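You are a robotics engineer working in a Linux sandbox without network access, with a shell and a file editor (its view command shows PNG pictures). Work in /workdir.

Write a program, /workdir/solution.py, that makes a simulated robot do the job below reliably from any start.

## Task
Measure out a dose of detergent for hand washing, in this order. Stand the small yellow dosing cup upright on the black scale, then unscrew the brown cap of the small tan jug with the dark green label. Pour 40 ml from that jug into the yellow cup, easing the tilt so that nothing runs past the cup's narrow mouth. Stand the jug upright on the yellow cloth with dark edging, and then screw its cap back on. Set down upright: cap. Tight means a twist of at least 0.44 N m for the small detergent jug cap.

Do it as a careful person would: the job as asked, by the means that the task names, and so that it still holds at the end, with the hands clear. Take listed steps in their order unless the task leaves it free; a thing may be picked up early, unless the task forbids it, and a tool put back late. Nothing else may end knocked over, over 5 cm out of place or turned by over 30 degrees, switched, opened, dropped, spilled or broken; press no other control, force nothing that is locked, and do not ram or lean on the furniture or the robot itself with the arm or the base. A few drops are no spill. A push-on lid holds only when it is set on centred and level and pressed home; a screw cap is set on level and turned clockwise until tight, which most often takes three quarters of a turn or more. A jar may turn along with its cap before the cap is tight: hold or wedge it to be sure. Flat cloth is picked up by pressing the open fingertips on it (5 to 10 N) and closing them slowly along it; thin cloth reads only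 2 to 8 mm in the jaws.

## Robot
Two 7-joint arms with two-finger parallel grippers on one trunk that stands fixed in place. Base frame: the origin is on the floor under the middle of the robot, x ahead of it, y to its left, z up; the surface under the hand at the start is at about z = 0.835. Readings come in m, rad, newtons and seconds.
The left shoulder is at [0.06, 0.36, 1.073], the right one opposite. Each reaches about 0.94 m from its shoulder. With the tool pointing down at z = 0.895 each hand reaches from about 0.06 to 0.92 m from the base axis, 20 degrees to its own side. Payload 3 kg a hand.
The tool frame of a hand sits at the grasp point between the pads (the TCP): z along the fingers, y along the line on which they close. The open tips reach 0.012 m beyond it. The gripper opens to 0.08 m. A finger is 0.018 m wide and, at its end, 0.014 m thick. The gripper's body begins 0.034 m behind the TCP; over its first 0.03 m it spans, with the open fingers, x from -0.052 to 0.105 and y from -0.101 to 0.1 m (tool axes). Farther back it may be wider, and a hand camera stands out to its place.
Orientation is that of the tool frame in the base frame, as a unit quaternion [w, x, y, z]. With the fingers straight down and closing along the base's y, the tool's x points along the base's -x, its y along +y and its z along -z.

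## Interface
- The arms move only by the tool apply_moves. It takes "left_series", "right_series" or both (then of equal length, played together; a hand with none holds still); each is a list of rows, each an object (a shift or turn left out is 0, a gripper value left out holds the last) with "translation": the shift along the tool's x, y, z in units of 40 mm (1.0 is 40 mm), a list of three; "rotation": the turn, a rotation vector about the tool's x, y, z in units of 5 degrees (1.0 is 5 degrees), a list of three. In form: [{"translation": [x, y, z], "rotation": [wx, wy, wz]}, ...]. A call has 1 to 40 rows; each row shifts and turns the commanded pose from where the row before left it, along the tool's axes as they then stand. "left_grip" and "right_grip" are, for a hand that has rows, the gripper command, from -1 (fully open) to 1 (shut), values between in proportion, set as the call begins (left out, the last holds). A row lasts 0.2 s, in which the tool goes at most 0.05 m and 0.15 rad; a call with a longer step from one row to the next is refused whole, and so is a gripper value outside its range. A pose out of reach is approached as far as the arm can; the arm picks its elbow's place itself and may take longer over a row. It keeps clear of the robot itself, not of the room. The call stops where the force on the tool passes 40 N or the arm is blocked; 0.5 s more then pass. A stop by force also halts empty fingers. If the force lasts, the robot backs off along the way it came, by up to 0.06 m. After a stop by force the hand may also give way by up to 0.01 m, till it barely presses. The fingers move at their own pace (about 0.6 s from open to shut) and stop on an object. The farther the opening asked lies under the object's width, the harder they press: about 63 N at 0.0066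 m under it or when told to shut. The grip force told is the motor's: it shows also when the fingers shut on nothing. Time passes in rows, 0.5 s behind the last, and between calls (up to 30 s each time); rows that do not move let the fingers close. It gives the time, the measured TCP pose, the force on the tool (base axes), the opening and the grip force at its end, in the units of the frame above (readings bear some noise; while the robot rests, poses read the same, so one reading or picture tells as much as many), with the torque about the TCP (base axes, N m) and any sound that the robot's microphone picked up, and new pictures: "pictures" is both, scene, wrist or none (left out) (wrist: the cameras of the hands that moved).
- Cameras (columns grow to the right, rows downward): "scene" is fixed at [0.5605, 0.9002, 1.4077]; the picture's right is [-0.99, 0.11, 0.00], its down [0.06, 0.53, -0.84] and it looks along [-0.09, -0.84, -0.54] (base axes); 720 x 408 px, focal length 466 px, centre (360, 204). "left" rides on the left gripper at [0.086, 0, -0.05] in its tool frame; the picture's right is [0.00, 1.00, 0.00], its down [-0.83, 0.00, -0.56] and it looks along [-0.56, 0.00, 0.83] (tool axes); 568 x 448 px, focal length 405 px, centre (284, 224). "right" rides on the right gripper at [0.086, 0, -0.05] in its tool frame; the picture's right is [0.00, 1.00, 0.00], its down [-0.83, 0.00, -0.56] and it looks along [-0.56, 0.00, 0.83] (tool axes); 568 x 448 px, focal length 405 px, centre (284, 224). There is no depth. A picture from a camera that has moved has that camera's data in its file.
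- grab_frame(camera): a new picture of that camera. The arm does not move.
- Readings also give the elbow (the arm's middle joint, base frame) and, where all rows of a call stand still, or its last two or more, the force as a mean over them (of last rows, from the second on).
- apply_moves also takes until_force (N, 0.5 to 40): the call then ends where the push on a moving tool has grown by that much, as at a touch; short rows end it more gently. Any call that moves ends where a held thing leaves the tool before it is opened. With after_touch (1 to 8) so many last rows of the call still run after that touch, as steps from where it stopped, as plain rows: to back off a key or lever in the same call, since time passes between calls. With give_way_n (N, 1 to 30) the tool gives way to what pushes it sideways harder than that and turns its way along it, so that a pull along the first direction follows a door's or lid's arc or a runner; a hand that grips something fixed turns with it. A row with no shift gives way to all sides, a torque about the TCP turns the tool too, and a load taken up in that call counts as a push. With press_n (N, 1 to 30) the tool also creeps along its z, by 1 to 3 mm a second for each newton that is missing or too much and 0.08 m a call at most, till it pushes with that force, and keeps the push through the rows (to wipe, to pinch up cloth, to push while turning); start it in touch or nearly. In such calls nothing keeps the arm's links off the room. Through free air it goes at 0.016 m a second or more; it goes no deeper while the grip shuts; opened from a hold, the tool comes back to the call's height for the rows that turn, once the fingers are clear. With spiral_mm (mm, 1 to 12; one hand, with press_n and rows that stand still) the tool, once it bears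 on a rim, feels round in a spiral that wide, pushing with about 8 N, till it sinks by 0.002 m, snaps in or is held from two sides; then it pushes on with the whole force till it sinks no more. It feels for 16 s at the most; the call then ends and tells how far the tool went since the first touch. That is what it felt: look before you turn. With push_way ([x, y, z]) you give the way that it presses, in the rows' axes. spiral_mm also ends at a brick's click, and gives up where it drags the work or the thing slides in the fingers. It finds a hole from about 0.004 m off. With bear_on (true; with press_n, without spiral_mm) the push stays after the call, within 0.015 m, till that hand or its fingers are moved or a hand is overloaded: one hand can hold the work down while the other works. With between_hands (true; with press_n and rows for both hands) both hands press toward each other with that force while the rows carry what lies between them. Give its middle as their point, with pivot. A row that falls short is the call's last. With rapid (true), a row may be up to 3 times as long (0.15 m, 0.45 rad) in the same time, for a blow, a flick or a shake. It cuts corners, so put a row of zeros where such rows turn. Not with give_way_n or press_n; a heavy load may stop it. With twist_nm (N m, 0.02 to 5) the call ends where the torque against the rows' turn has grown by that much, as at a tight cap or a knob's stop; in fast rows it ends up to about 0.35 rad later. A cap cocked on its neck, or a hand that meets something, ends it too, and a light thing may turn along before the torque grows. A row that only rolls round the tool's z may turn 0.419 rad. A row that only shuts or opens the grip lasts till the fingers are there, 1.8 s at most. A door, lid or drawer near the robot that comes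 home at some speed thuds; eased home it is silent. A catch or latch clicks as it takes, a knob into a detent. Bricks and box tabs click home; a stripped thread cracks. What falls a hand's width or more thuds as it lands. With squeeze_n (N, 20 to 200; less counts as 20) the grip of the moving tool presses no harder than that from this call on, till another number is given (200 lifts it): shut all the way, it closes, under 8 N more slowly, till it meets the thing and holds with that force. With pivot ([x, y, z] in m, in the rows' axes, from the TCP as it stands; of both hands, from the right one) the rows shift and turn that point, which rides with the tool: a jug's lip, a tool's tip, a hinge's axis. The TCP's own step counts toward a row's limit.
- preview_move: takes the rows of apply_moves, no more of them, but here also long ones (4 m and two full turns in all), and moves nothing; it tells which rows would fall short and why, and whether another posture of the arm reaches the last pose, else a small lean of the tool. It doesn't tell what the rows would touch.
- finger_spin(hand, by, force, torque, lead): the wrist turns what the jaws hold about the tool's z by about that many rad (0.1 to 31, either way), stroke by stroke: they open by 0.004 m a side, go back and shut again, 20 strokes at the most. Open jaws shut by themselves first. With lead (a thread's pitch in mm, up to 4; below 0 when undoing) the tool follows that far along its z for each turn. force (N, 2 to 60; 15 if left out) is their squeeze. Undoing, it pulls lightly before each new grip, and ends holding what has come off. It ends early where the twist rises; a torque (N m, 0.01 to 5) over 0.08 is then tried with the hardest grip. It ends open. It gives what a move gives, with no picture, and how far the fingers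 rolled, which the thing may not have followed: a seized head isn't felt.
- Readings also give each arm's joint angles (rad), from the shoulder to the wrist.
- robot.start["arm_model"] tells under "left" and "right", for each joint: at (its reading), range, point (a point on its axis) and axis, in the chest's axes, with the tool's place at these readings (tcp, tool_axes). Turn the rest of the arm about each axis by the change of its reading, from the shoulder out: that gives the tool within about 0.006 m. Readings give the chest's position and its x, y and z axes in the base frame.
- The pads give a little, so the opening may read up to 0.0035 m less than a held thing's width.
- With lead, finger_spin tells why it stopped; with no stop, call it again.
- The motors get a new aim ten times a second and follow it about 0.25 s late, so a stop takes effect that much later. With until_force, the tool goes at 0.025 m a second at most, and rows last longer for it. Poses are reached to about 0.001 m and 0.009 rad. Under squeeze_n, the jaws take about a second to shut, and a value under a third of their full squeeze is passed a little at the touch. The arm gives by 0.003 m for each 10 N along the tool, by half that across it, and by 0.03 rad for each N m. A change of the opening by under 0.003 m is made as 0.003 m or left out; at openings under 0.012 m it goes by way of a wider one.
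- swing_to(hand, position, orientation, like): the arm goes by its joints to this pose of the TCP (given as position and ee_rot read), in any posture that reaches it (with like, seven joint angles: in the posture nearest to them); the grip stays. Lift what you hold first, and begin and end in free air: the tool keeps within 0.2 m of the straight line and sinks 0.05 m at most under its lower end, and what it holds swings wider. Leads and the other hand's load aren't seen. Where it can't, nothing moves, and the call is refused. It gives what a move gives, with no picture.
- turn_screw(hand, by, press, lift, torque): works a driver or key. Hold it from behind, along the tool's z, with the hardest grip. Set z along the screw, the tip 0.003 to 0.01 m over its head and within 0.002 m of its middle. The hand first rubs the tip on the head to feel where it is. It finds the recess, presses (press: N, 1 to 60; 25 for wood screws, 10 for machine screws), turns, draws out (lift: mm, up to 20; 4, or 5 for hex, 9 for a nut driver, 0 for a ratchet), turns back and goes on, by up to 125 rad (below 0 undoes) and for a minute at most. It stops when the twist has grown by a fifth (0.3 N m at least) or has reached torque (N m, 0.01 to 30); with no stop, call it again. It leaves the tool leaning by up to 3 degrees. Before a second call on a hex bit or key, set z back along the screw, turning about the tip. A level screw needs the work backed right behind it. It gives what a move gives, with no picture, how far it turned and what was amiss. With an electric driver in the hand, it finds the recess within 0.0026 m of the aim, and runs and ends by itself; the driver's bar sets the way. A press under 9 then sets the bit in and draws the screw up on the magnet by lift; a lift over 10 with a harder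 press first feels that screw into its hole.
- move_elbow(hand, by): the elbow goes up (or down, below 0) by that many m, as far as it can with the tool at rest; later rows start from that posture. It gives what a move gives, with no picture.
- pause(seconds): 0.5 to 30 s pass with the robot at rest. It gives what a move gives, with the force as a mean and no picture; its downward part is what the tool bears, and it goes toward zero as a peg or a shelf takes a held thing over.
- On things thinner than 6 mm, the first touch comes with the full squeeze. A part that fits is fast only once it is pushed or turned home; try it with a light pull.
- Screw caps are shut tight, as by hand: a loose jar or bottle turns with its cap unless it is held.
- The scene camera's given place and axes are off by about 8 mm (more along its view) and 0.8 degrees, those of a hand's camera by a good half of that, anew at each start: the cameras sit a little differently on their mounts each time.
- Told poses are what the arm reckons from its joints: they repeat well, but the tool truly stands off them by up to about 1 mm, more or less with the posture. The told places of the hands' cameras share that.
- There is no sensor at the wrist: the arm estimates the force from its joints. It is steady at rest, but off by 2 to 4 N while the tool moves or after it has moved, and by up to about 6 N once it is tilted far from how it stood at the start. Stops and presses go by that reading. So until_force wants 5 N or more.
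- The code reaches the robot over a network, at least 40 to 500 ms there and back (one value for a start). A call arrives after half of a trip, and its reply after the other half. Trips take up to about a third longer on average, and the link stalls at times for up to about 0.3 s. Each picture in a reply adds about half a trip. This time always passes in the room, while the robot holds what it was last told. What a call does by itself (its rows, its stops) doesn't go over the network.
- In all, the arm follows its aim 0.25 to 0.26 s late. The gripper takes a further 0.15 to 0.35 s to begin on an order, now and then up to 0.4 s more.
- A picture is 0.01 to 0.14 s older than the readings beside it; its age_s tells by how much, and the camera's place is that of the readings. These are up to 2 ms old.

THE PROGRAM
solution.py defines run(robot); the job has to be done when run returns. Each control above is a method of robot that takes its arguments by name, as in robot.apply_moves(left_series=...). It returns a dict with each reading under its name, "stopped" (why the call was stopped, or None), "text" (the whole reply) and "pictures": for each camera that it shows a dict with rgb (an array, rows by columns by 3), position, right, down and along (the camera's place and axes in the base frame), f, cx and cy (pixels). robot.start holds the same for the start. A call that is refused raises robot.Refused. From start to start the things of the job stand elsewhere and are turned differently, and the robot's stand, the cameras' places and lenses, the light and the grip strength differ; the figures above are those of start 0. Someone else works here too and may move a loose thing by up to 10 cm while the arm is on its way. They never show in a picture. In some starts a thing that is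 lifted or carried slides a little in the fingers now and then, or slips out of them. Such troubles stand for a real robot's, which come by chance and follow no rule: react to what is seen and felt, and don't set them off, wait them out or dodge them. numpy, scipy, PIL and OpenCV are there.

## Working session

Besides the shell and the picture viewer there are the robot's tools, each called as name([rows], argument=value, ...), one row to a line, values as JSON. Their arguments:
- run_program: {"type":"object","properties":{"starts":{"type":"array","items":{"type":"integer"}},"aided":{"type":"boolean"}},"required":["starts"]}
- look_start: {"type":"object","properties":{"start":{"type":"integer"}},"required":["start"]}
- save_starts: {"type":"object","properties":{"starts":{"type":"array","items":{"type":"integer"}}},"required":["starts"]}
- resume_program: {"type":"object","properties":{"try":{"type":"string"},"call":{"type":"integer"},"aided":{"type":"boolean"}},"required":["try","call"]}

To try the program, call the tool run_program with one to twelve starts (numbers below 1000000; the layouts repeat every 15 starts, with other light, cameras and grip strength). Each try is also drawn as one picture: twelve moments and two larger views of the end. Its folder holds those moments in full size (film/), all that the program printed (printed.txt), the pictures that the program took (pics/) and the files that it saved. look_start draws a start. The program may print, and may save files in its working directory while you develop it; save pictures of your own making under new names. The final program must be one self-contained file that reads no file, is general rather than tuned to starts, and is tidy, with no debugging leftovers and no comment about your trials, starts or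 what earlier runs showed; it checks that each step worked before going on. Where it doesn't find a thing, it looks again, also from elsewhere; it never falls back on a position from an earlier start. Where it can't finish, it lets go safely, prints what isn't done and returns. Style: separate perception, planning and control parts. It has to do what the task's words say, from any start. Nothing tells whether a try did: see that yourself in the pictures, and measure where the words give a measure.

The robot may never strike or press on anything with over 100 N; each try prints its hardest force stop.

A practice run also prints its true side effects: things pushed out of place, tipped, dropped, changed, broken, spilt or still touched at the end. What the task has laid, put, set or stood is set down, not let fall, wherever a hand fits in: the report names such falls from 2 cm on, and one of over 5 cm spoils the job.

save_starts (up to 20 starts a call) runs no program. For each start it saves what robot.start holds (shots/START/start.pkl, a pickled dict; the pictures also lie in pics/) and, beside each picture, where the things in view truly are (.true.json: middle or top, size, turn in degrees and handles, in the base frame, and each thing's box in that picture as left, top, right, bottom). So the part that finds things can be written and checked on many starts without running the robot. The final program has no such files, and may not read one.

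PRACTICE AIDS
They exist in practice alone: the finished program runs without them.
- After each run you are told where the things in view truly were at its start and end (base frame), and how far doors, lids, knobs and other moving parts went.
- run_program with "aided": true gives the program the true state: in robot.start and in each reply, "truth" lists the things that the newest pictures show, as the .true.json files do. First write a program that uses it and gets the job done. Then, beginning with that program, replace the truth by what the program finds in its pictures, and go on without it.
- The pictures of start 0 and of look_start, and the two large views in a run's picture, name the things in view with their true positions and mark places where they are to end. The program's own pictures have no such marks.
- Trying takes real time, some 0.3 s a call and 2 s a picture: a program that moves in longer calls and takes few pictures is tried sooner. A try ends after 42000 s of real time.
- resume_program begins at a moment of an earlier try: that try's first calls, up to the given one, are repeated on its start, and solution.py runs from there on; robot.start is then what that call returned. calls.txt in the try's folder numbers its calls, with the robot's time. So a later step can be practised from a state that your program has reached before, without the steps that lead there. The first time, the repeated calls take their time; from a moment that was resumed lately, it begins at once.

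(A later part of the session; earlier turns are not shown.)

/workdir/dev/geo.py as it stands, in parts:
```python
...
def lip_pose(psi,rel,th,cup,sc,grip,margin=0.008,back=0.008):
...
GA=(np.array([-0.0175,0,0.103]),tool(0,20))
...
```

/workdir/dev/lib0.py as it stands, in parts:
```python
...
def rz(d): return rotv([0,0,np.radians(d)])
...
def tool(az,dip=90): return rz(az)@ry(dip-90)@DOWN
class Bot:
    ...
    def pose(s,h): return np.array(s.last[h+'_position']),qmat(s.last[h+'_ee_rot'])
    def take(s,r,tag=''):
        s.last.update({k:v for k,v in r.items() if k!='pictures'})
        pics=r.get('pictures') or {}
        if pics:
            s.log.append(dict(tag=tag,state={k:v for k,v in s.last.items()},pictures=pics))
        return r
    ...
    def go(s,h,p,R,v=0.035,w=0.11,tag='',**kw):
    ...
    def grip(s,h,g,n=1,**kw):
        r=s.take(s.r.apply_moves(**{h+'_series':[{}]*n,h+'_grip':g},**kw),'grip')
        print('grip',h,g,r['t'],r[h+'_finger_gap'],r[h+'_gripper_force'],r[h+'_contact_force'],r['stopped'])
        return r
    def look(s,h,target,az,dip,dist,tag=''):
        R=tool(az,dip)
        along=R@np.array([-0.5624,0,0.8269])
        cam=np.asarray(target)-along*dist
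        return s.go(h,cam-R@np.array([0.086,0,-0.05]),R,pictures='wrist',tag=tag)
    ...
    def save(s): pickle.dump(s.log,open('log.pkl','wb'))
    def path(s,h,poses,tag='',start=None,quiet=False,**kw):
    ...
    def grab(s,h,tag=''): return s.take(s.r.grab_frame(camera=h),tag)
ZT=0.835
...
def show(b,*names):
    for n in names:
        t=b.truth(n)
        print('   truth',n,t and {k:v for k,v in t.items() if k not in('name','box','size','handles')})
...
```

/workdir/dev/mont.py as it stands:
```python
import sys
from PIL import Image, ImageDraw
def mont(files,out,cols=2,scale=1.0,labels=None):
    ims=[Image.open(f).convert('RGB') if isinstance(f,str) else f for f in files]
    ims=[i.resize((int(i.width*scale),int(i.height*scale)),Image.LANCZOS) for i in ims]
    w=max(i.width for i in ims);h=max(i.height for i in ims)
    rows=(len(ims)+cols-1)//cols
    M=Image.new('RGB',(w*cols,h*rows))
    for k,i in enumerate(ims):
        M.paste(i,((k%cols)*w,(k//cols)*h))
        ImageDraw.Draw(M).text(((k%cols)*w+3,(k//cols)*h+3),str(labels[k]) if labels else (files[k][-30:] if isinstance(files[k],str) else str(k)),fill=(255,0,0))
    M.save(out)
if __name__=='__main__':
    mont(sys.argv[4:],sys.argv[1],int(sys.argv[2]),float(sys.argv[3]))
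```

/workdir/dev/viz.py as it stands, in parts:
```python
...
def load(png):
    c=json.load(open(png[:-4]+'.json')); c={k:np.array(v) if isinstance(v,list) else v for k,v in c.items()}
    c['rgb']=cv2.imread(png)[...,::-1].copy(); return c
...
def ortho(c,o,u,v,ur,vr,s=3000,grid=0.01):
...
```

View /workdir/view/a.png

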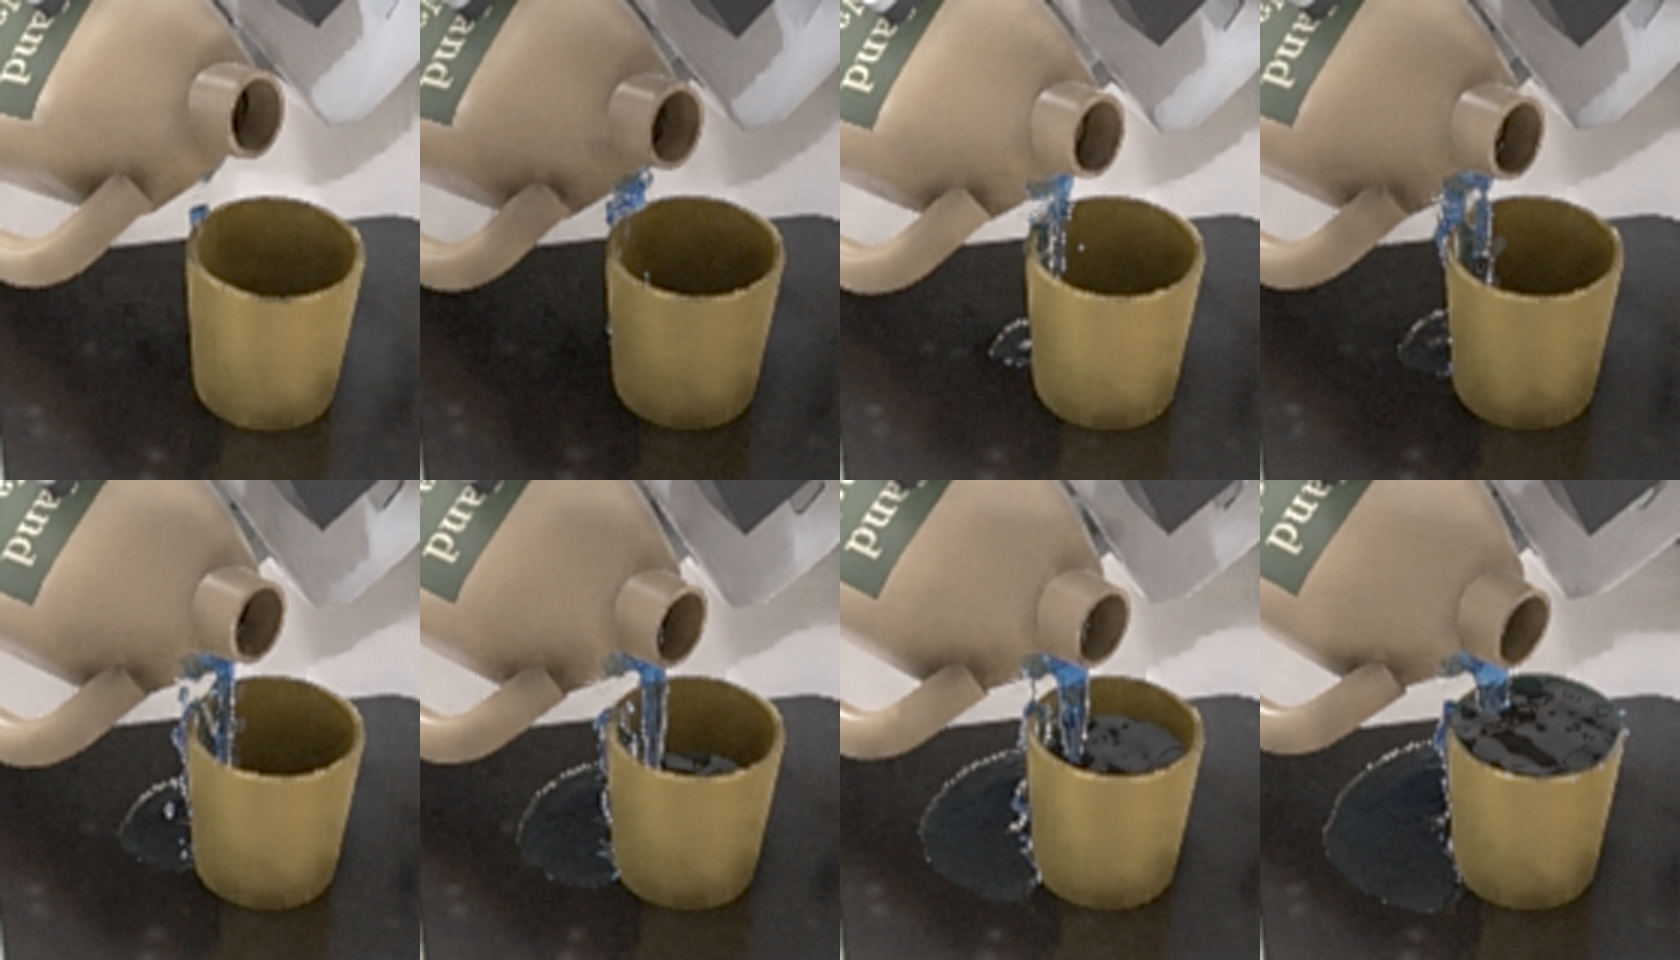

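```bash
cd /workdir; grep -n "" runs/006_start5/calls.txt | sed -n '37,56p' | tr '\n' ';'; cat > dev/e4.py <<'E'
def run(robot):
    b=Bot(robot)
    try:
        sc=np.array([0.53,0.45,0.844]);cup=np.array([0.548,0.451])
        psi,rel=-110,55
        f=lambda th:lip_pose(psi,rel,th,cup,sc,GA,back=-0.015)[1]
        b.look('right',[0.51,0.45,0.91],50,62,0.27)
        b.path('left',[f(t) for t in np.arange(1,73.1,3)]); b.grab('right','73')
        prev=f(73)
        for th,n in [(75,2),(76,3),(77,4),(78,6),(75,3),(79,5),(80,4),(76,3)]:
            b.path('left',[f(th)],start=prev,tag=str(th)); prev=f(th)
            for i in range(n):
                b.grab('right',str(th)); b.take(robot.pause(seconds=1.0))
        show(b,'small detergent jug','dosing cap')
        b.path('left',[f(t) for t in np.arange(73,0,-3)],start=prev); b.grab('right','end')
    finally: b.save()
E
cat dev/lib0.py dev/geo.py dev/e4.py > solution.py; cut -c1-60 runs/006_start5/printed.txt | head -16
```

```text
37:37 86.4 s apply_moves;38:38 87.4 s apply_moves;39:39 88.8 s apply_moves;40:40 97.4 s apply_moves;41:41 98.5 s apply_moves;42:42 100.5 s apply_moves;43:43 102.1 s pause;44:44 105.4 s apply_moves;45:45 107.6 s apply_moves;46:46 111.8 s apply_moves;47:47 113.2 s apply_moves;48:48 114.4 s apply_moves;49:49 117.0 s apply_moves;50:50 122.4 s apply_moves;51:51 122.5 s grab_frame;52:52 123.5 s apply_moves;53:53 123.6 s grab_frame;54:54 124.6 s apply_moves;55:55 124.6 s grab_frame;56:56 125.6 s apply_moves; right t 87.4 err [-0.1  0.5  0.6] [0.09 0.07 0.  ] F [0.3, 
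 right t 88.8 err [-0.3 -0.3 -0.8] [-0.07  0.09 -0.09] F [1.
unwind right t 97.4 err [0.7 0.5 0.3] [-0.11 -0.03  0.06] F 
 right t 98.5 err [-0.9 -1.2  0.2] [ 0.25 -0.07  0.15] F [0.
 left t 100.5 err [-0.5  0.  -0.4] [ 0.19 -0.17  0.03] F [-2
[-2.6, 0.5, -6.0] [-0.29, -0.23, 0.28]
 left t 105.4 err [ 0.4  0.4 -1. ] [ 0.08  0.07 -0.05] F [-2
 right t 107.6 err [0.  0.1 0. ] [ 0.06 -0.34  0.15] F [1.2,
STOP stopped in row 18 (right hand): the force on the tool c
 right t 111.8 err [0.6 0.  7. ] [-0.25  0.07  0.17] F [1.9,
grip right -1 113.2 0.0802 0.1 [1.9, -0.8, 1.7] None
 right t 114.4 err [-0.6  0.2  0. ] [-0.15  0.21  0.17] F [1
   truth small detergent jug cap {'centre': [0.48, 0.169, 0.
 right t 117.0 err [ 1.  -0.9  0.4] [ 0.19 -0.27 -0.27] F [-
 left t 122.4 err [0.2 0.7 0.5] [-0.1  -0.06 -0.15] F [-0.7,
72 left t 123.5 err [-0.  -0.1 -0.6] [-0.03 -0.03 -0.02] F [
```

resume_program(try="006_start5", call=49, aided=false)

```text
start 5: the program crashed; ended at 181 s after 71 calls; force stops 0; side effects: small detergent tipped; small detergent is still touched; picture: runs/007_start5/film.png
truly, at the start (base frame, m): dosing cap middle [0.595, 0.305, 0.864], turned 22.0 degrees; powder scale pan top [0.548, 0.45, 0.853], turned -90.0 degrees; small detergent jug middle [0.487, 0.184, 0.923], turned -172.0 degrees; microfibre cloth middle [0.551, 0.03, 0.844], its own corners [[0.499, -0.021, 0.838], [0.665, 0.006, 0.841], [0.605, 0.101, 0.839], [0.441, 0.08, 0.838]], 45% lying open; small detergent jug cap middle [0.505, 0.186, 1.019], turned -172.0 degrees; spray can cap middle [0.522, -0.142, 0.968], turned 70.0 degrees; face mist nozzle middle [0.522, -0.142, 0.964], slid to -0.0 (shut 0.0, open 0.004); powder scale tare button middle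 [0.444, 0.395, 0.854], slid to -0.0 (shut 0.0, open 0.002); spray can middle [0.522, -0.142, 0.895], turned 70.0 degrees; powder scale middle [0.53, 0.45, 0.844], turned -90.0 degrees; hand wash bottle pump middle [0.79, 0.485, 0.996], slid to -0.0 (shut 0.0, open 0.013); spray bottle trigger middle [0.833, 0.136, 1.06], turned to -0.0 degrees (shut 0.0, open 20.0); wax tin middle [0.72, 0.41, 0.848], turned -90.0 degrees; sponge middle [0.69, 0.25, 0.851]; wax tin middle [0.732, 0.345, 0.848], turned -90.0 degrees
truly, at the end (base frame, m): dosing cap middle [0.548, 0.451, 0.882], turned 22.0 degrees; powder scale pan top [0.548, 0.45, 0.853], turned -90.0 degrees; small detergent jug middle [0.496, 0.5, 0.94], turned -135.0 degrees; microfibre cloth middle [0.551, 0.03, 0.844], its own corners [[0.499, -0.021, 0.838], [0.665, 0.006, 0.841], [0.605, 0.101, 0.839], [0.441, 0.08, 0.838]], 45% lying open; powder scale middle [0.53, 0.45, 0.844], turned -90.0 degrees; powder scale tare button middle [0.444, 0.395, 0.854], slid to -0.0 (shut 0.0, open 0.002); penlight battery middle [0.718, 0.587, 0.842], turned 9.0 degrees; wax tin middle [0.72, 0.41, 0.848], turned -90.0 degrees; penlight battery middle [0.71, 0.62, 0.842], turned 4.0 degrees; penlight battery middle [0.718, 0.653, 0.842], turned -1.0 degrees; penlight battery middle [0.71, 0.684, 0.842], turned -6.0 degrees; hand wash bottle middle [0.8, 0.485, 0.902], turned -90.0 degrees; wax tin middle [0.732, 0.345, 0.848], turned -90.0 degrees; sponge middle [0.69, 0.25, 0.851]; dental retainer middle [0.708, 0.753, 0.84], turned -70.0 degrees; wax tin middle [0.744, 0.28, 0.848], turned -90.0 degrees
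truly, parts that move: face mist nozzle slides from 0 (shut) to 4 (open) mm: -0 at the start, -0 to -0 on the way, -0 at the end; powder scale tare button slides from 0 (shut) to 2 (open) mm: -0 at the start, -0 to -0 on the way, -0 at the end; hand wash bottle pump slides from 0 (shut) to 13 (open) mm: -0 at the start, -0 to -0 on the way, -0 at the end; spray bottle trigger turns from 0 (shut) to 20 (open) degrees: -0 at the start, -0 to -0 on the way, -0 at the end; wax warmer dial turns from 0 (shut) to 120 (open) degrees: 0 at the start, 0 to 0 on the way, 0 at the end; make-up drawer slides from 0 (shut) to 608 (open) mm: 0 at the start, 0 to 0 on the way, 0 at the end
 right t 118.6 err [  8.5 -16.3  18.4] [-1.38  0.61  5.94] F [0.2, -1.4, 1.8] T [0.08, -0.05, 0.17] gap 0.0802 q [0.613, 0.616, 0.595, 1.501, -0.578, 0.705, 0.431]
 left t 124.2 err [ 0.1  0.1 -0. ] [ 0.12 -0.22  0.01] F [-1.7, -0.3, -5.3] q [0.077, 0.586, -0.497, 1.625, 0.211, 1.909, -1.794] {}
75 left t 125.1 err [ 0.1 -0.1 -0.6] [-0.13  0.22  0.16] F [-0.1, 0.4, -5.4] q [0.066, 0.595, -0.482, 1.609, 0.194, 1.927, -1.765] {}
76 left t 129.2 err [-0.  -0.1  0.1] [ 0.   -0.09  0.14] F [-1.0, 0.9, -4.5] q [0.073, 0.593, -0.485, 1.611, 0.187, 1.925, -1.752] {}
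77 left t 135.0 err [ 0.3 -0.2 -0.6] [0.12 0.37 0.12] F [-1.1, 1.4, -5.4] q [0.035, 0.593, -0.433, 1.6, 0.161, 1.934, -1.719] {}
78 left t 142.5 err [ 0.2 -0.2  0.2] [-0.05 -0.17  0.17] F [-1.0, -0.1, -5.0] q [0.04, 0.59, -0.435, 1.602, 0.154, 1.932, -1.709] {}
75 left t 153.3 err [ 0.  -0.2 -0.3] [0.1  0.18 0.07] F [-0.4, -0.4, -5.6] q [0.026, 0.581, -0.428, 1.614, 0.171, 1.918, -1.742] {}
79 left t 159.1 err [ 0.5 -0.1 -0.4] [-0.15 -0.18  0.12] F [0.2, 0.7, -4.7] q [0.04, 0.595, -0.433, 1.595, 0.147, 1.937, -1.698] {}
80 left t 168.3 err [ 0.2 -0.3 -0. ] [-0.29  0.02  0.09] F [0.0, 0.3, -5.4] q [0.012, 0.595, -0.396, 1.592, 0.127, 1.939, -1.676] {}
76 left t 175.8 err [ 0.1 -0.5 -0.9] [ 0.2  -0.17 -0.04] F [-0.5, 0.1, -5.4] q [-0.002, 0.572, -0.389, 1.616, 0.15, 1.913, -1.716] {}
Traceback (most recent call last):
  File "solution.py", line 117, in run
    show(b,'small detergent jug','dosing cap')
    ~~~~^^^^^^^^^^^^^^^^^^^^^^^^^^^^^^^^^^^^^^
  File "solution.py", line 76, in show
    t=b.truth(n)
  File "solution.py", line 55, in truth
    for t in s.last['truth']['things'] if isinstance(s.last['truth'],dict) else s.last['truth']:
                                                     ~~~~~~^^^^^^^^^
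KeyError: 'truth'
```

```bash
cd /workdir/dev; python3 - <<'E'
from viz import *
from lib0 import *
L=pickle.load(open('../runs/007_start5/log.pkl','rb'))
ims=[];ds=[]
for k,e in enumerate(L):
    c=e['pictures']['right']; d=rz(-55)@[1,0,0]
    D=ortho(c,[0.445,0.45,0.853],[0,-1,0],[1,0,0],(-0.05,0.05),(-0.028,0.035),s=1500,grid=0)
    cv2.putText(D,f"{e['tag']} t{e['state']['t']}",(2,12),0,0.45,(255,255,0)); ds.append(D)
    if k in (8,9,11,13,15,19,21,24,26,28):
        im=ortho(c,[0.548,0.451,0.91],d,[0,0,1],(-0.05,0.04),(-0.03,0.07),s=3400)
        im=(255*(im/255.)**0.65).astype(np.uint8); cv2.putText(im,f"{e['tag']} t{e['state']['t']}",(20,32),0,0.5,(255,255,0))
        ims.append(im)
while len(ds)%10: ds.append(ds[0]*0)
A=np.vstack([np.hstack(ims[:5]),np.hstack(ims[5:])]); B=np.vstack([np.hstack(ds[i:i+10]) for i in range(0,len(ds),10)])
w=min(A.shape[1],B.shape[1]); save('../view/a.png',np.vstack([A[:,:w],B[:,:w]]))
E
```

```text
(no output)
```

View /workdir/view/a.png

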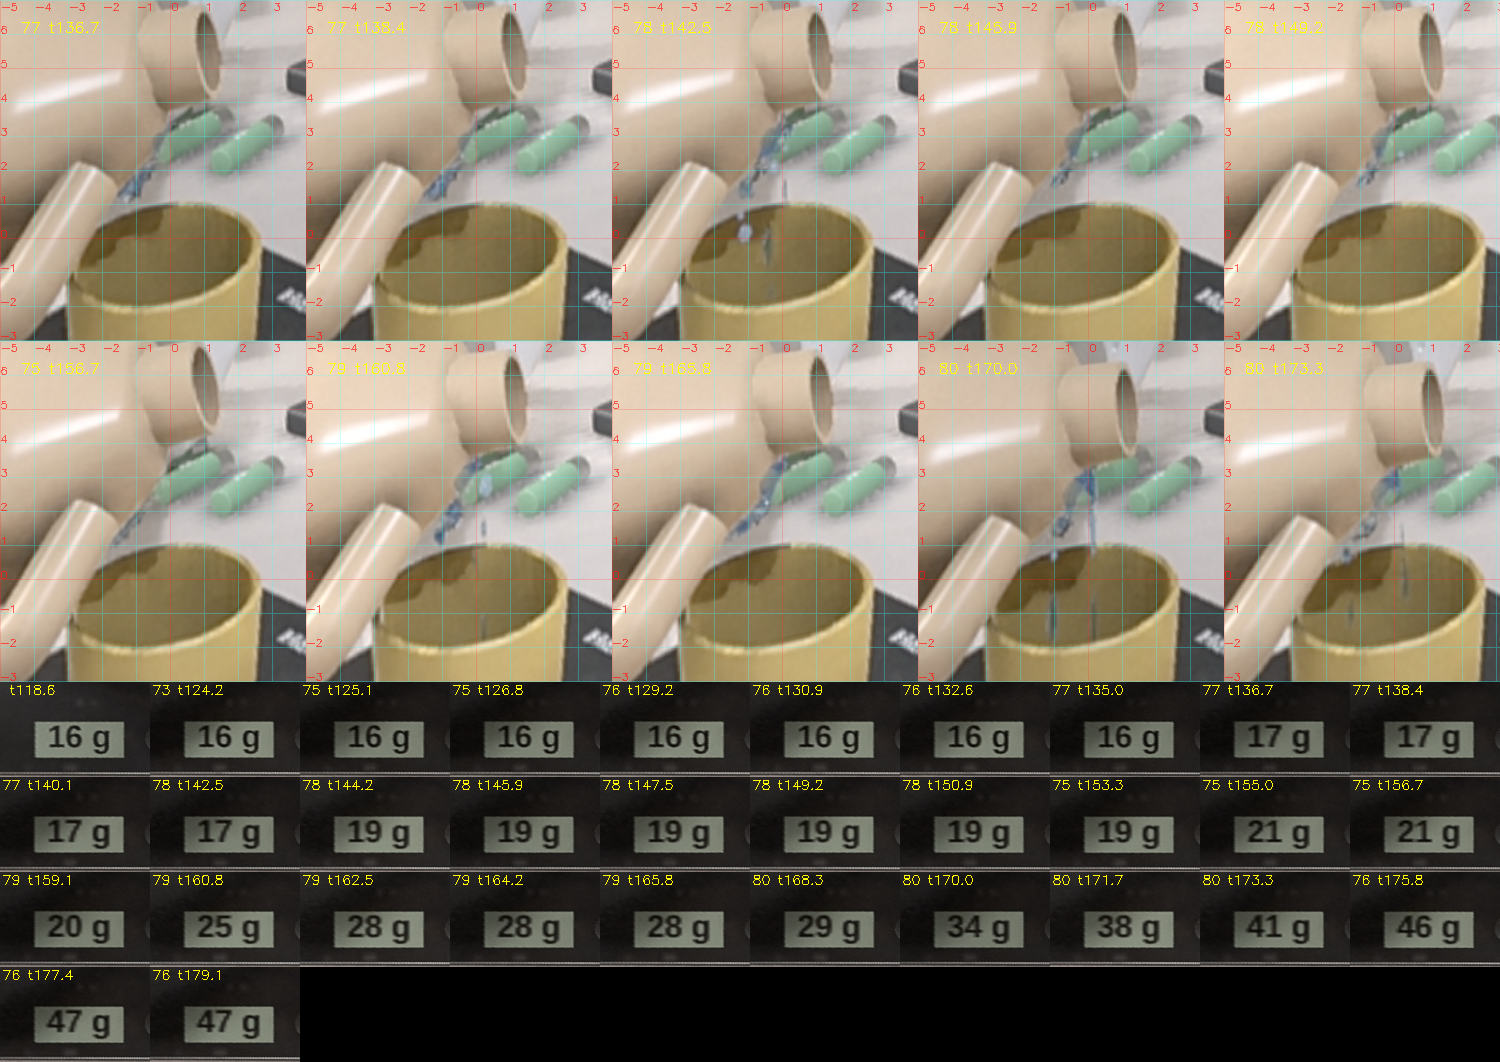

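```bash
cd /workdir; tail -2 runs/007_start5/calls.txt
cat > dev/e5.py <<'E'
def txt(r): print({k:v for k,v in r.items() if k not in('text','truth','pictures') and not k.startswith(('left_','chest','right_elb'))})
def run(robot):
    b=Bot(robot)
    try:
        sc=np.array([0.53,0.45,0.844]);cup=np.array([0.548,0.451]);U=np.array([0.48,0.2])
        psi,rel=-110,55
        f=lambda th:lip_pose(psi,rel,th,cup,sc,GA,back=-0.015)[1]
        b.path('left',[f(t) for t in np.arange(73,0,-3)]); b.grab('right','end')
        b.go('right',[U[0],U[1]-0.031,1.0],tool(20))
        b.go('right',[U[0],U[1]-0.031,0.867],tool(20),v=0.02)
        b.grip('right',1)
        b.go('right',[U[0],U[1]-0.031,1.0],tool(20))
        b.go('right',[0.45,-0.1,1.2],tool(20))
        psi=-70; u=rz(psi)@[1,0,0]; N=np.array([0.551,0.035,0])-0.018*u
        R=tool(psi,20); g=N-0.0175*u+[0,0,ZT+0.103]
        b.go('left',g+[0,0.1,0.08],R,v=0.02)
        b.go('left',g+[0,0,0.035],R,v=0.02)
        r=b.take(robot.pause(seconds=1)); print(r['left_contact_force'])
        b.go('left',g+[0,0,-0.005],R,v=0.002,until_force=7,pictures='both'); show(b,'small detergent jug','microfibre cloth')
        b.grip('left',-1,n=5,pictures='both'); show(b,'small detergent jug')
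        b.go('right',[N[0],N[1],1.13],tool(0),pictures='wrist'); show(b,'small detergent jug','small detergent jug cap')
        b.grip('left',1,pictures='both')
        b.go('right',[N[0],N[1],1.09],tool(0),pictures='wrist'); show(b,'small detergent jug','small detergent jug cap')
        b.go('right',[N[0],N[1],1.065],tool(0),pictures='wrist')
        b.go('right',[N[0],N[1],1.025],tool(0),v=0.002,until_force=6,pictures='wrist'); show(b,'small detergent jug','small detergent jug cap')
        r=b.take(robot.apply_moves(right_series=[{}]*5,press_n=8,pictures='wrist')); txt(r); show(b,'small detergent jug','small detergent jug cap')
        r=b.take(robot.finger_spin(hand='right',by=12,force=60,torque=0.6,lead=3)); txt(r)
        b.grab('right'); show(b,'small detergent jug','small detergent jug cap')
    finally: b.save()
E
cat dev/lib0.py dev/geo.py dev/e5.py > solution.py
```

```text
119 179.2 s grab_frame
120 180.8 s pause
```

resume_program(try="007_start5", call=120, aided=true)

```text
start 5: the program ran to its end; ended at 259 s after 20 calls; force stops 0; side effects: small detergent is still touched; picture: runs/008_start5/film.png
truly, at the start (base frame, m): dosing cap middle [0.595, 0.305, 0.864], turned 22.0 degrees; powder scale pan top [0.548, 0.45, 0.853], turned -90.0 degrees; small detergent jug middle [0.487, 0.184, 0.923], turned -172.0 degrees; microfibre cloth middle [0.551, 0.03, 0.844], its own corners [[0.499, -0.021, 0.838], [0.665, 0.006, 0.841], [0.605, 0.101, 0.839], [0.441, 0.08, 0.838]], 45% lying open; small detergent jug cap middle [0.505, 0.186, 1.019], turned -172.0 degrees; spray can cap middle [0.522, -0.142, 0.968], turned 70.0 degrees; face mist nozzle middle [0.522, -0.142, 0.964], slid to -0.0 (shut 0.0, open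 0.004); powder scale tare button middle [0.444, 0.395, 0.854], slid to -0.0 (shut 0.0, open 0.002); spray can middle [0.522, -0.142, 0.895], turned 70.0 degrees; powder scale middle [0.53, 0.45, 0.844], turned -90.0 degrees; hand wash bottle pump middle [0.79, 0.485, 0.996], slid to -0.0 (shut 0.0, open 0.013); spray bottle trigger middle [0.833, 0.136, 1.06], turned to -0.0 degrees (shut 0.0, open 20.0); wax tin middle [0.72, 0.41, 0.848], turned -90.0 degrees; sponge middle [0.69, 0.25, 0.851]; wax tin middle [0.732, 0.345, 0.848], turned -90.0 degrees
truly, at the end (base frame, m): dosing cap middle [0.548, 0.451, 0.882], turned 22.0 degrees; powder scale pan top [0.548, 0.45, 0.853], turned -90.0 degrees; small detergent jug middle [0.548, 0.041, 0.934], turned -69.0 degrees; microfibre cloth middle [0.551, 0.029, 0.843], its own corners [[0.5, -0.023, 0.838], [0.666, 0.011, 0.841], [0.602, 0.101, 0.839], [0.44, 0.076, 0.838]], 45% lying open; small detergent jug cap middle [0.542, 0.061, 1.03], turned 132.0 degrees; spray can middle [0.522, -0.142, 0.895], turned 70.0 degrees; sponge middle [0.69, 0.25, 0.851]; soap bar middle [0.8, 0.075, 0.848], turned -10.0 degrees; spray bottle middle [0.82, 0.17, 0.97], turned 110.0 degrees; spray bottle trigger middle [0.833, 0.136, 1.06], turned to -0.0 degrees (shut 0.0, open 20.0); wax tin middle [0.744, 0.28, 0.848], turned -90.0 degrees; wax tin middle [0.732, 0.345, 0.848], turned -90.0 degrees; powder scale tare button middle [0.444, 0.395, 0.854], slid to -0.0 (shut 0.0, open 0.002); detergent jug cap middle [0.477, -0.312, 1.076], turned -97.0 degrees; powder scale middle [0.53, 0.45, 0.844], turned -90.0 degrees; wax tin middle [0.72, 0.41, 0.848], turned -90.0 degrees
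truly, parts that move: face mist nozzle slides from 0 (shut) to 4 (open) mm: -0 at the start, -0 to -0 on the way, -0 at the end; powder scale tare button slides from 0 (shut) to 2 (open) mm: -0 at the start, -0 to -0 on the way, -0 at the end; hand wash bottle pump slides from 0 (shut) to 13 (open) mm: -0 at the start, -0 to -0 on the way, -0 at the end; spray bottle trigger turns from 0 (shut) to 20 (open) degrees: -0 at the start, -0 to -0 on the way, -0 at the end; wax warmer lid turns from 0 (shut) to 105 (open) degrees: -0 at the start, -0 to -0 on the way, -0 at the end; make-up drawer slides from 0 (shut) to 608 (open) mm: 0 at the start, 0 to 0 on the way, 0 at the end
 0.7, -0.3] None
 right t 215.0 err [0.2 0.1 0. ] [-0.11 -0.23  0.  ] F [-0.4, -0.2, 0.9] T [-0.01, -0.07, 0.03] gap 0.0293 q [0.265, 0.288, 0.499, 1.679, -0.148, 1.211, 0.799]
   truth small detergent jug {'centre': [0.549, 0.04, 0.935], 'yaw': -69.0, 'tilt': 4, 'foot_top_z': [0.844, 1.027]}
   truth small detergent jug cap {'centre': [0.544, 0.052, 1.08], 'yaw': 69.0, 'tilt': 1, 'foot_top_z': [1.058, 1.101]}
 right t 215.8 err [-0.4  0.7  0.5] [0.34 0.23 0.  ] F [0.7, 0.0, 1.6] T [0.14, -0.08, 0.06] gap 0.0293 q [0.265, 0.304, 0.494, 1.721, -0.15, 1.155, 0.801]
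STOP stopped in row 10 (right hand): the force on the tool changed by as much as was asked; the commanded pose now lies on the row's line, as far along as the tool got
 right t 218.4 err [-0.3  0.6 27.6] [0.34 0.23 0.  ] F [0.6, -0.3, 1.7] T [0.01, -0.03, -0.06] gap 0.0293 q [0.267, 0.314, 0.49, 1.74, -0.155, 1.126, 0.805]
   truth small detergent jug {'centre': [0.549, 0.04, 0.935], 'yaw': -69.0, 'tilt': 4, 'foot_top_z': [0.843, 1.026]}
   truth small detergent jug cap {'centre': [0.544, 0.053, 1.042], 'yaw': 69.0, 'tilt': 1, 'foot_top_z': [1.021, 1.064]}
{'stopped': None, 't': 220.0, 'right_position': [0.5445, 0.0526, 1.0516], 'right_ee_rot': [-0.003, 0.0, 1.0, 0.003], 'right_contact_force': [0.1, -0.9, 7.9], 'right_mean force': [0.33, -0.56, 6.37], 'right_torque': [-0.03, 0.02, -0.07], 'right_finger_gap': 0.0293, 'right_gripper_force': 58.3, 'right_joint angles': [0.267, 0.316, 0.49, 1.742, -0.154, 1.124, 0.803], "right joints allow a turn about the tool's z of": [1.222, -4.887]}
   truth small detergent jug {'centre': [0.549, 0.04, 0.934], 'yaw': -69.0, 'tilt': 4, 'foot_top_z': [0.842, 1.025]}
   truth small detergent jug cap {'centre': [0.544, 0.053, 1.041], 'yaw': 70.0, 'tilt': 1, 'foot_top_z': [1.02, 1.063]}
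{'stopped': 'the twist at the wrist rose to the torque asked for', 't': 259.2, 'right_position': [0.5418, 0.0605, 1.0503], 'right_ee_rot': [0.001, 0.762, -0.648, 0.001], 'right_contact_force': [0.7, 0.5, 1.9], 'right_mean force': [0.87, 0.21, 1.79], 'right_torque': [0.0, -0.04, -0.05], 'right_finger_gap': 0.0452, 'right_gripper_force': 0.1, 'right_joint angles': [0.199, 0.346, 0.59, 1.726, -0.213, 1.134, -0.881], 'fingers rolled': 5.411, 'strokes': 4}
   truth small detergent jug {'centre': [0.548, 0.041, 0.934], 'yaw': -69.0, 'tilt': 1, 'foot_top_z': [0.845, 1.024]}
   truth small detergent jug cap {'centre': [0.542, 0.061, 1.03], 'yaw': 132.0, 'tilt': 1, 'foot_top_z': [1.008, 1.051]}
```

```bash
cd /workdir; cut -c1-230 runs/008_start5/printed.txt | sed -n 7,20p; F=($(ls runs/008_start5/pics/*right.png)); python3 dev/mont.py view/a.png 3 0.9 ${F[@]: -6:6}
```

```text
 left t 200.0 err [-1.4 -0.6 -0.6] [ 0.17  0.28 -0.2 ] F [-3.1, 1.0, -6.2] T [0.0, -0.25, 0.13] gap 0.0608 q [0.038, -0.073, 0.099, 2.525, 1.714, 1.002, -2.402]
 left t 201.8 err [ 0.  -1.   0.7] [ 0.05 -0.02 -0.31] F [-2.9, 1.2, -5.0] T [-0.14, -0.3, 0.42] gap 0.0608 q [0.162, 0.106, 0.22, 2.421, 1.981, 0.86, -2.555]
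[-3.0, 1.1, -5.3]
STOP stopped in row 16 (left hand): the force on the tool changed by as much as was asked; the commanded pose now lies on the row's line, as far along as the tool got
 left t 207.1 err [-0.4  0.5 16.6] [-0.33 -0.1   0.11] F [-2.9, 1.0, -0.6] T [-0.3, -0.29, 0.08] gap 0.0608 q [0.161, 0.164, 0.215, 2.417, 2.019, 0.88, -2.623]
   truth small detergent jug {'centre': [0.551, 0.035, 0.935], 'yaw': -69.0, 'tilt': 0, 'foot_top_z': [0.847, 1.024]}
   truth microfibre cloth {'centre': [0.551, 0.03, 0.843], 'corners': [[0.665, 0.007, 0.841], [0.604, 0.101, 0.839], [0.441, 0.08, 0.838], [0.458, -0.015, 0.843]], 'top_z': 0.854, 'own_corners': [[0.499, -0.021, 0.838], [0.665, 0.
grip left -1 210.2 0.0798 0.0 [-4.3, 1.1, -1.1] None
   truth small detergent jug {'centre': [0.551, 0.041, 0.935], 'yaw': -69.0, 'tilt': 4, 'foot_top_z': [0.843, 1.027]}
 right t 212.1 err [0.2 1.  0.2] [-0.11 -0.23 -0.11] F [0.9, -0.9, 0.1] T [0.08, -0.04, 0.01] gap 0.0293 q [0.265, 0.274, 0.506, 1.593, -0.14, 1.307, 0.794]
   truth small detergent jug {'centre': [0.551, 0.041, 0.935], 'yaw': -69.0, 'tilt': 4, 'foot_top_z': [0.843, 1.027]}
   truth small detergent jug cap {'centre': [0.544, 0.053, 1.12], 'yaw': 69.0, 'tilt': 1, 'foot_top_z': [1.099, 1.141]}
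grip left 1 214.0 0.0612 58.8 [-3.4, 0.7, -0.3] None
 right t 215.0 err [0.2 0.1 0. ] [-0.11 -0.23  0.  ] F [-0.4, -0.2, 0.9] T [-0.01, -0.07, 0.03] gap 0.0293 q [0.265, 0.288, 0.499, 1.679, -0.148, 1.211, 0.799]
```

View /workdir/view/a.png

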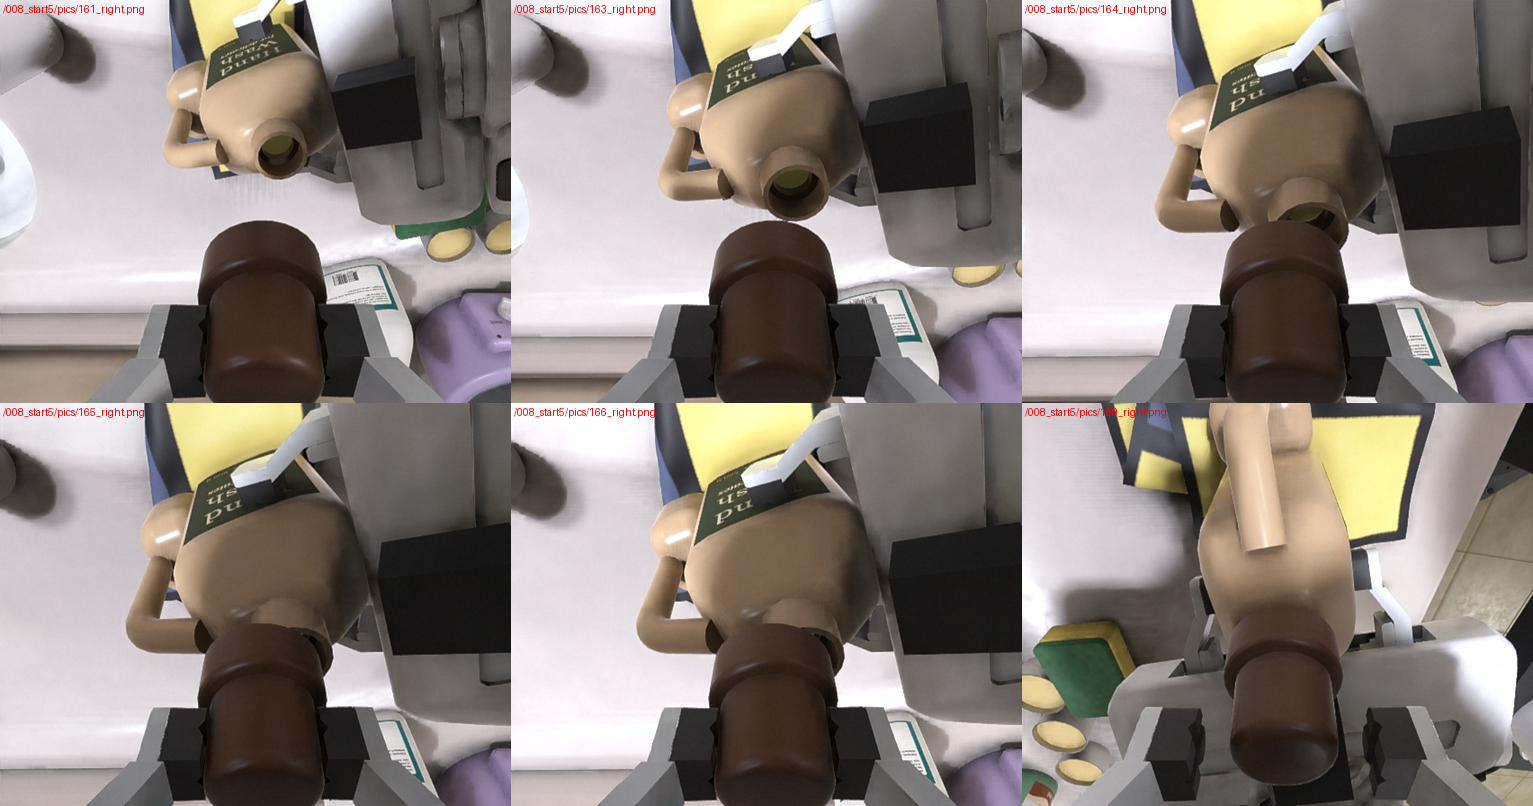

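```bash
cd /workdir; tail -2 runs/008_start5/calls.txt
cat > dev/e6.py <<'E'
def run(robot):
    b=Bot(robot)
    p,R=b.pose('right')
    b.go('right',p+[0,0,-0.009],R)
    b.grip('right',1,n=3)
    for d in [1]*12+[-1]*24+[-5]*4:
        r=b.take(robot.apply_moves(right_series=[dict(rotation=[0,0,d/5]),{},{}]))
        print(d,round(np.degrees(Rot.from_matrix(R.T@b.pose('right')[1]).as_rotvec()[2]),1),r['right_torque'][2],r['left_torque'][2],r['right_contact_force'],[k for k in r if 'sound' in k])
        if r['right_torque'][2]>1.0 and d>0: print('high')
    b.grab('right'); show(b,'small detergent jug','small detergent jug cap')
E
cat dev/lib0.py dev/geo.py dev/e6.py > solution.py
```

```text
139 259.2 s finger_spin
140 259.3 s grab_frame
```

resume_program(try="008_start5", call=140, aided=true)

```text
start 5: the program ran to its end; ended at 309 s after 43 calls; force stops 0; side effects: small detergent is still touched; small detergent/cap is still touched; picture: runs/009_start5/film.png
truly, at the start (base frame, m): dosing cap middle [0.595, 0.305, 0.864], turned 22.0 degrees; powder scale pan top [0.548, 0.45, 0.853], turned -90.0 degrees; small detergent jug middle [0.487, 0.184, 0.923], turned -172.0 degrees; microfibre cloth middle [0.551, 0.03, 0.844], its own corners [[0.499, -0.021, 0.838], [0.665, 0.006, 0.841], [0.605, 0.101, 0.839], [0.441, 0.08, 0.838]], 45% lying open; small detergent jug cap middle [0.505, 0.186, 1.019], turned -172.0 degrees; spray can cap middle [0.522, -0.142, 0.968], turned 70.0 degrees; face mist nozzle middle [0.522, -0.142, 0.964], slid to -0.0 (shut 0.0, open 0.004); powder scale tare button middle [0.444, 0.395, 0.854], slid to -0.0 (shut 0.0, open 0.002); spray can middle [0.522, -0.142, 0.895], turned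 70.0 degrees; powder scale middle [0.53, 0.45, 0.844], turned -90.0 degrees; hand wash bottle pump middle [0.79, 0.485, 0.996], slid to -0.0 (shut 0.0, open 0.013); spray bottle trigger middle [0.833, 0.136, 1.06], turned to -0.0 degrees (shut 0.0, open 20.0); wax tin middle [0.72, 0.41, 0.848], turned -90.0 degrees; sponge middle [0.69, 0.25, 0.851]; wax tin middle [0.732, 0.345, 0.848], turned -90.0 degrees
truly, at the end (base frame, m): dosing cap middle [0.548, 0.451, 0.882], turned 22.0 degrees; powder scale pan top [0.548, 0.45, 0.853], turned -90.0 degrees; small detergent jug middle [0.548, 0.041, 0.934], turned -69.0 degrees; microfibre cloth middle [0.551, 0.029, 0.843], its own corners [[0.5, -0.023, 0.838], [0.666, 0.011, 0.841], [0.601, 0.101, 0.839], [0.44, 0.076, 0.838]], 45% lying open; small detergent jug cap middle [0.541, 0.06, 1.03], turned 166.0 degrees; sponge middle [0.69, 0.25, 0.851]; soap bar middle [0.8, 0.075, 0.848], turned -10.0 degrees; spray bottle middle [0.82, 0.17, 0.97], turned 110.0 degrees; spray bottle trigger middle [0.833, 0.136, 1.06], turned to -0.0 degrees (shut 0.0, open 20.0); wax tin middle [0.744, 0.28, 0.848], turned -90.0 degrees; wax tin middle [0.732, 0.345, 0.848], turned -90.0 degrees; powder scale tare button middle [0.444, 0.395, 0.854], slid to -0.0 (shut 0.0, open 0.002); detergent jug cap middle [0.477, -0.312, 1.076], turned -97.0 degrees; powder scale middle [0.53, 0.45, 0.844], turned -90.0 degrees; wax tin middle [0.72, 0.41, 0.848], turned -90.0 degrees; wax warmer dial middle [0.829, 0.37, 0.885], turned to 0.0 degrees (shut 0.0, open 120.0)
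truly, parts that move: face mist nozzle slides from 0 (shut) to 4 (open) mm: -0 at the start, -0 to -0 on the way, -0 at the end; powder scale tare button slides from 0 (shut) to 2 (open) mm: -0 at the start, -0 to -0 on the way, -0 at the end; hand wash bottle pump slides from 0 (shut) to 13 (open) mm: -0 at the start, -0 to -0 on the way, -0 at the end; spray bottle trigger turns from 0 (shut) to 20 (open) degrees: -0 at the start, -0 to -0 on the way, -0 at the end; wax warmer dial turns from 0 (shut) to 120 (open) degrees: 0 at the start, 0 to 0 on the way, 0 at the end
 right t 260.1 err [ 0.1  0.2 -0.1] [0. 0. 0.] F [1.3, -1.2, 1.6] T [0.04, 0.09, -0.06] gap 0.0452 q [0.201, 0.354, 0.586, 1.738, -0.22, 1.115, -0.876]
grip right 1 261.7 0.0296 58.9 [1.5, -1.1, 1.5] None
1 0.6 0.22 -0.02 [2.0, -0.7, 1.5] []
1 1.1 0.4 -0.05 [1.8, -0.9, 1.8] []
1 1.5 0.66 -0.33 [2.1, -0.9, 1.7] []
1 2.4 0.91 -0.46 [1.6, -1.5, 1.3] []
1 3.4 0.91 -0.45 [1.8, -1.8, 1.8] []
1 4.6 0.96 -0.47 [2.0, -2.1, 1.3] []
1 5.2 0.85 -0.46 [1.9, -2.3, 1.3] []
1 6.4 0.74 -0.46 [2.0, -2.3, 1.6] []
1 7.1 0.9 -0.49 [1.3, -2.0, 2.0] []
1 7.9 1.01 -0.56 [0.7, -2.2, 1.7] []
high
1 9.0 0.97 -0.51 [1.1, -1.7, 1.6] []
1 10.0 0.87 -0.44 [1.6, -1.7, 1.6] []
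-1 9.7 0.68 -0.41 [1.4, -1.2, 1.3] []
-1 9.3 0.33 -0.1 [1.4, -1.1, 1.1] []
-1 8.7 -0.02 0.16 [1.8, -0.1, 1.9] []
-1 8.2 -0.27 0.22 [2.2, -0.2, 1.8] []
-1 7.7 -0.42 0.44 [1.1, -0.3, 1.9] []
-1 7.1 -0.63 0.62 [0.9, -0.4, 2.0] []
-1 6.4 -0.77 0.72 [0.7, -0.4, 1.9] []
-1 5.2 -0.81 0.72 [0.8, -0.4, 2.1] []
-1 4.1 -0.79 0.73 [0.8, -0.6, 1.9] []
-1 3.2 -0.83 0.82 [0.9, -0.2, 1.9] []
-1 2.4 -0.83 0.82 [1.3, -0.3, 1.9] []
-1 1.5 -0.88 0.8 [1.5, -0.8, 1.6] []
-1 0.4 -0.96 0.77 [1.5, -0.8, 1.7] []
-1 -1.0 -0.77 0.78 [0.9, -1.0, 1.9] []
-1 -1.7 -0.69 0.76 [0.8, -1.1, 1.8] []
-1 -3.0 -0.59 0.86 [1.0, -1.0, 2.0] []
-1 -3.7 -0.66 0.84 [1.2, -1.0, 1.9] []
-1 -4.9 -0.63 0.81 [1.3, -1.0, 1.9] []
-1 -5.9 -0.65 0.81 [1.6, -0.9, 1.8] []
-1 -6.9 -0.64 0.76 [1.4, -1.5, 2.2] []
-1 -8.2 -0.38 0.62 [1.1, -0.7, 1.8] []
-1 -9.4 -0.46 0.62 [1.0, -0.8, 1.6] []
-1 -10.0 -0.49 0.58 [1.2, -0.9, 1.8] []
-1 -11.4 -0.46 0.59 [0.3, -1.3, 1.2] []
-5 -16.8 -0.22 0.53 [0.5, -2.5, 0.6] []
-5 -22.0 0.02 0.38 [0.8, -1.6, 2.0] []
-5 -26.9 0.0 0.27 [0.4, -1.7, 0.8] []
-5 -31.9 0.06 0.33 [1.3, -1.5, 1.2] []
   truth small detergent jug {'centre': [0.548, 0.041, 0.934], 'yaw': -69.0, 'tilt': 1, 'foot_top_z': [0.845, 1.023]}
   truth small detergent jug cap {'centre': [0.541, 0.06, 1.03], 'yaw': 166.0, 'tilt': 1, 'foot_top_z': [1.009, 1.052]}
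```

```bash
cd /workdir
cat > dev/e7.py <<'E'
def run(robot):
    b=Bot(robot)
    try:
        sc=np.array([0.53,0.45,0.844]);cup=np.array([0.548,0.451])
        psi,rel=-110,55
        def f(th):
            p,R=lip_pose(psi,rel,th,cup,sc,GA,back=0.03)[1]; return p,R
        b.path('left',[f(t) for t in np.arange(1,79.1,3)])
        prev=f(79)
        b.path('left',[f(81),f(82)],start=prev); b.take(robot.pause(seconds=5)); b.grab('right','a')
        b.path('left',[f(79),f(76),f(73)],start=f(82))
        for i in range(3): b.take(robot.pause(seconds=2)); b.grab('right','b')
    finally: b.save()
E
cat dev/lib0.py dev/geo.py dev/e7.py > solution.py
```

```text
(no output)
```

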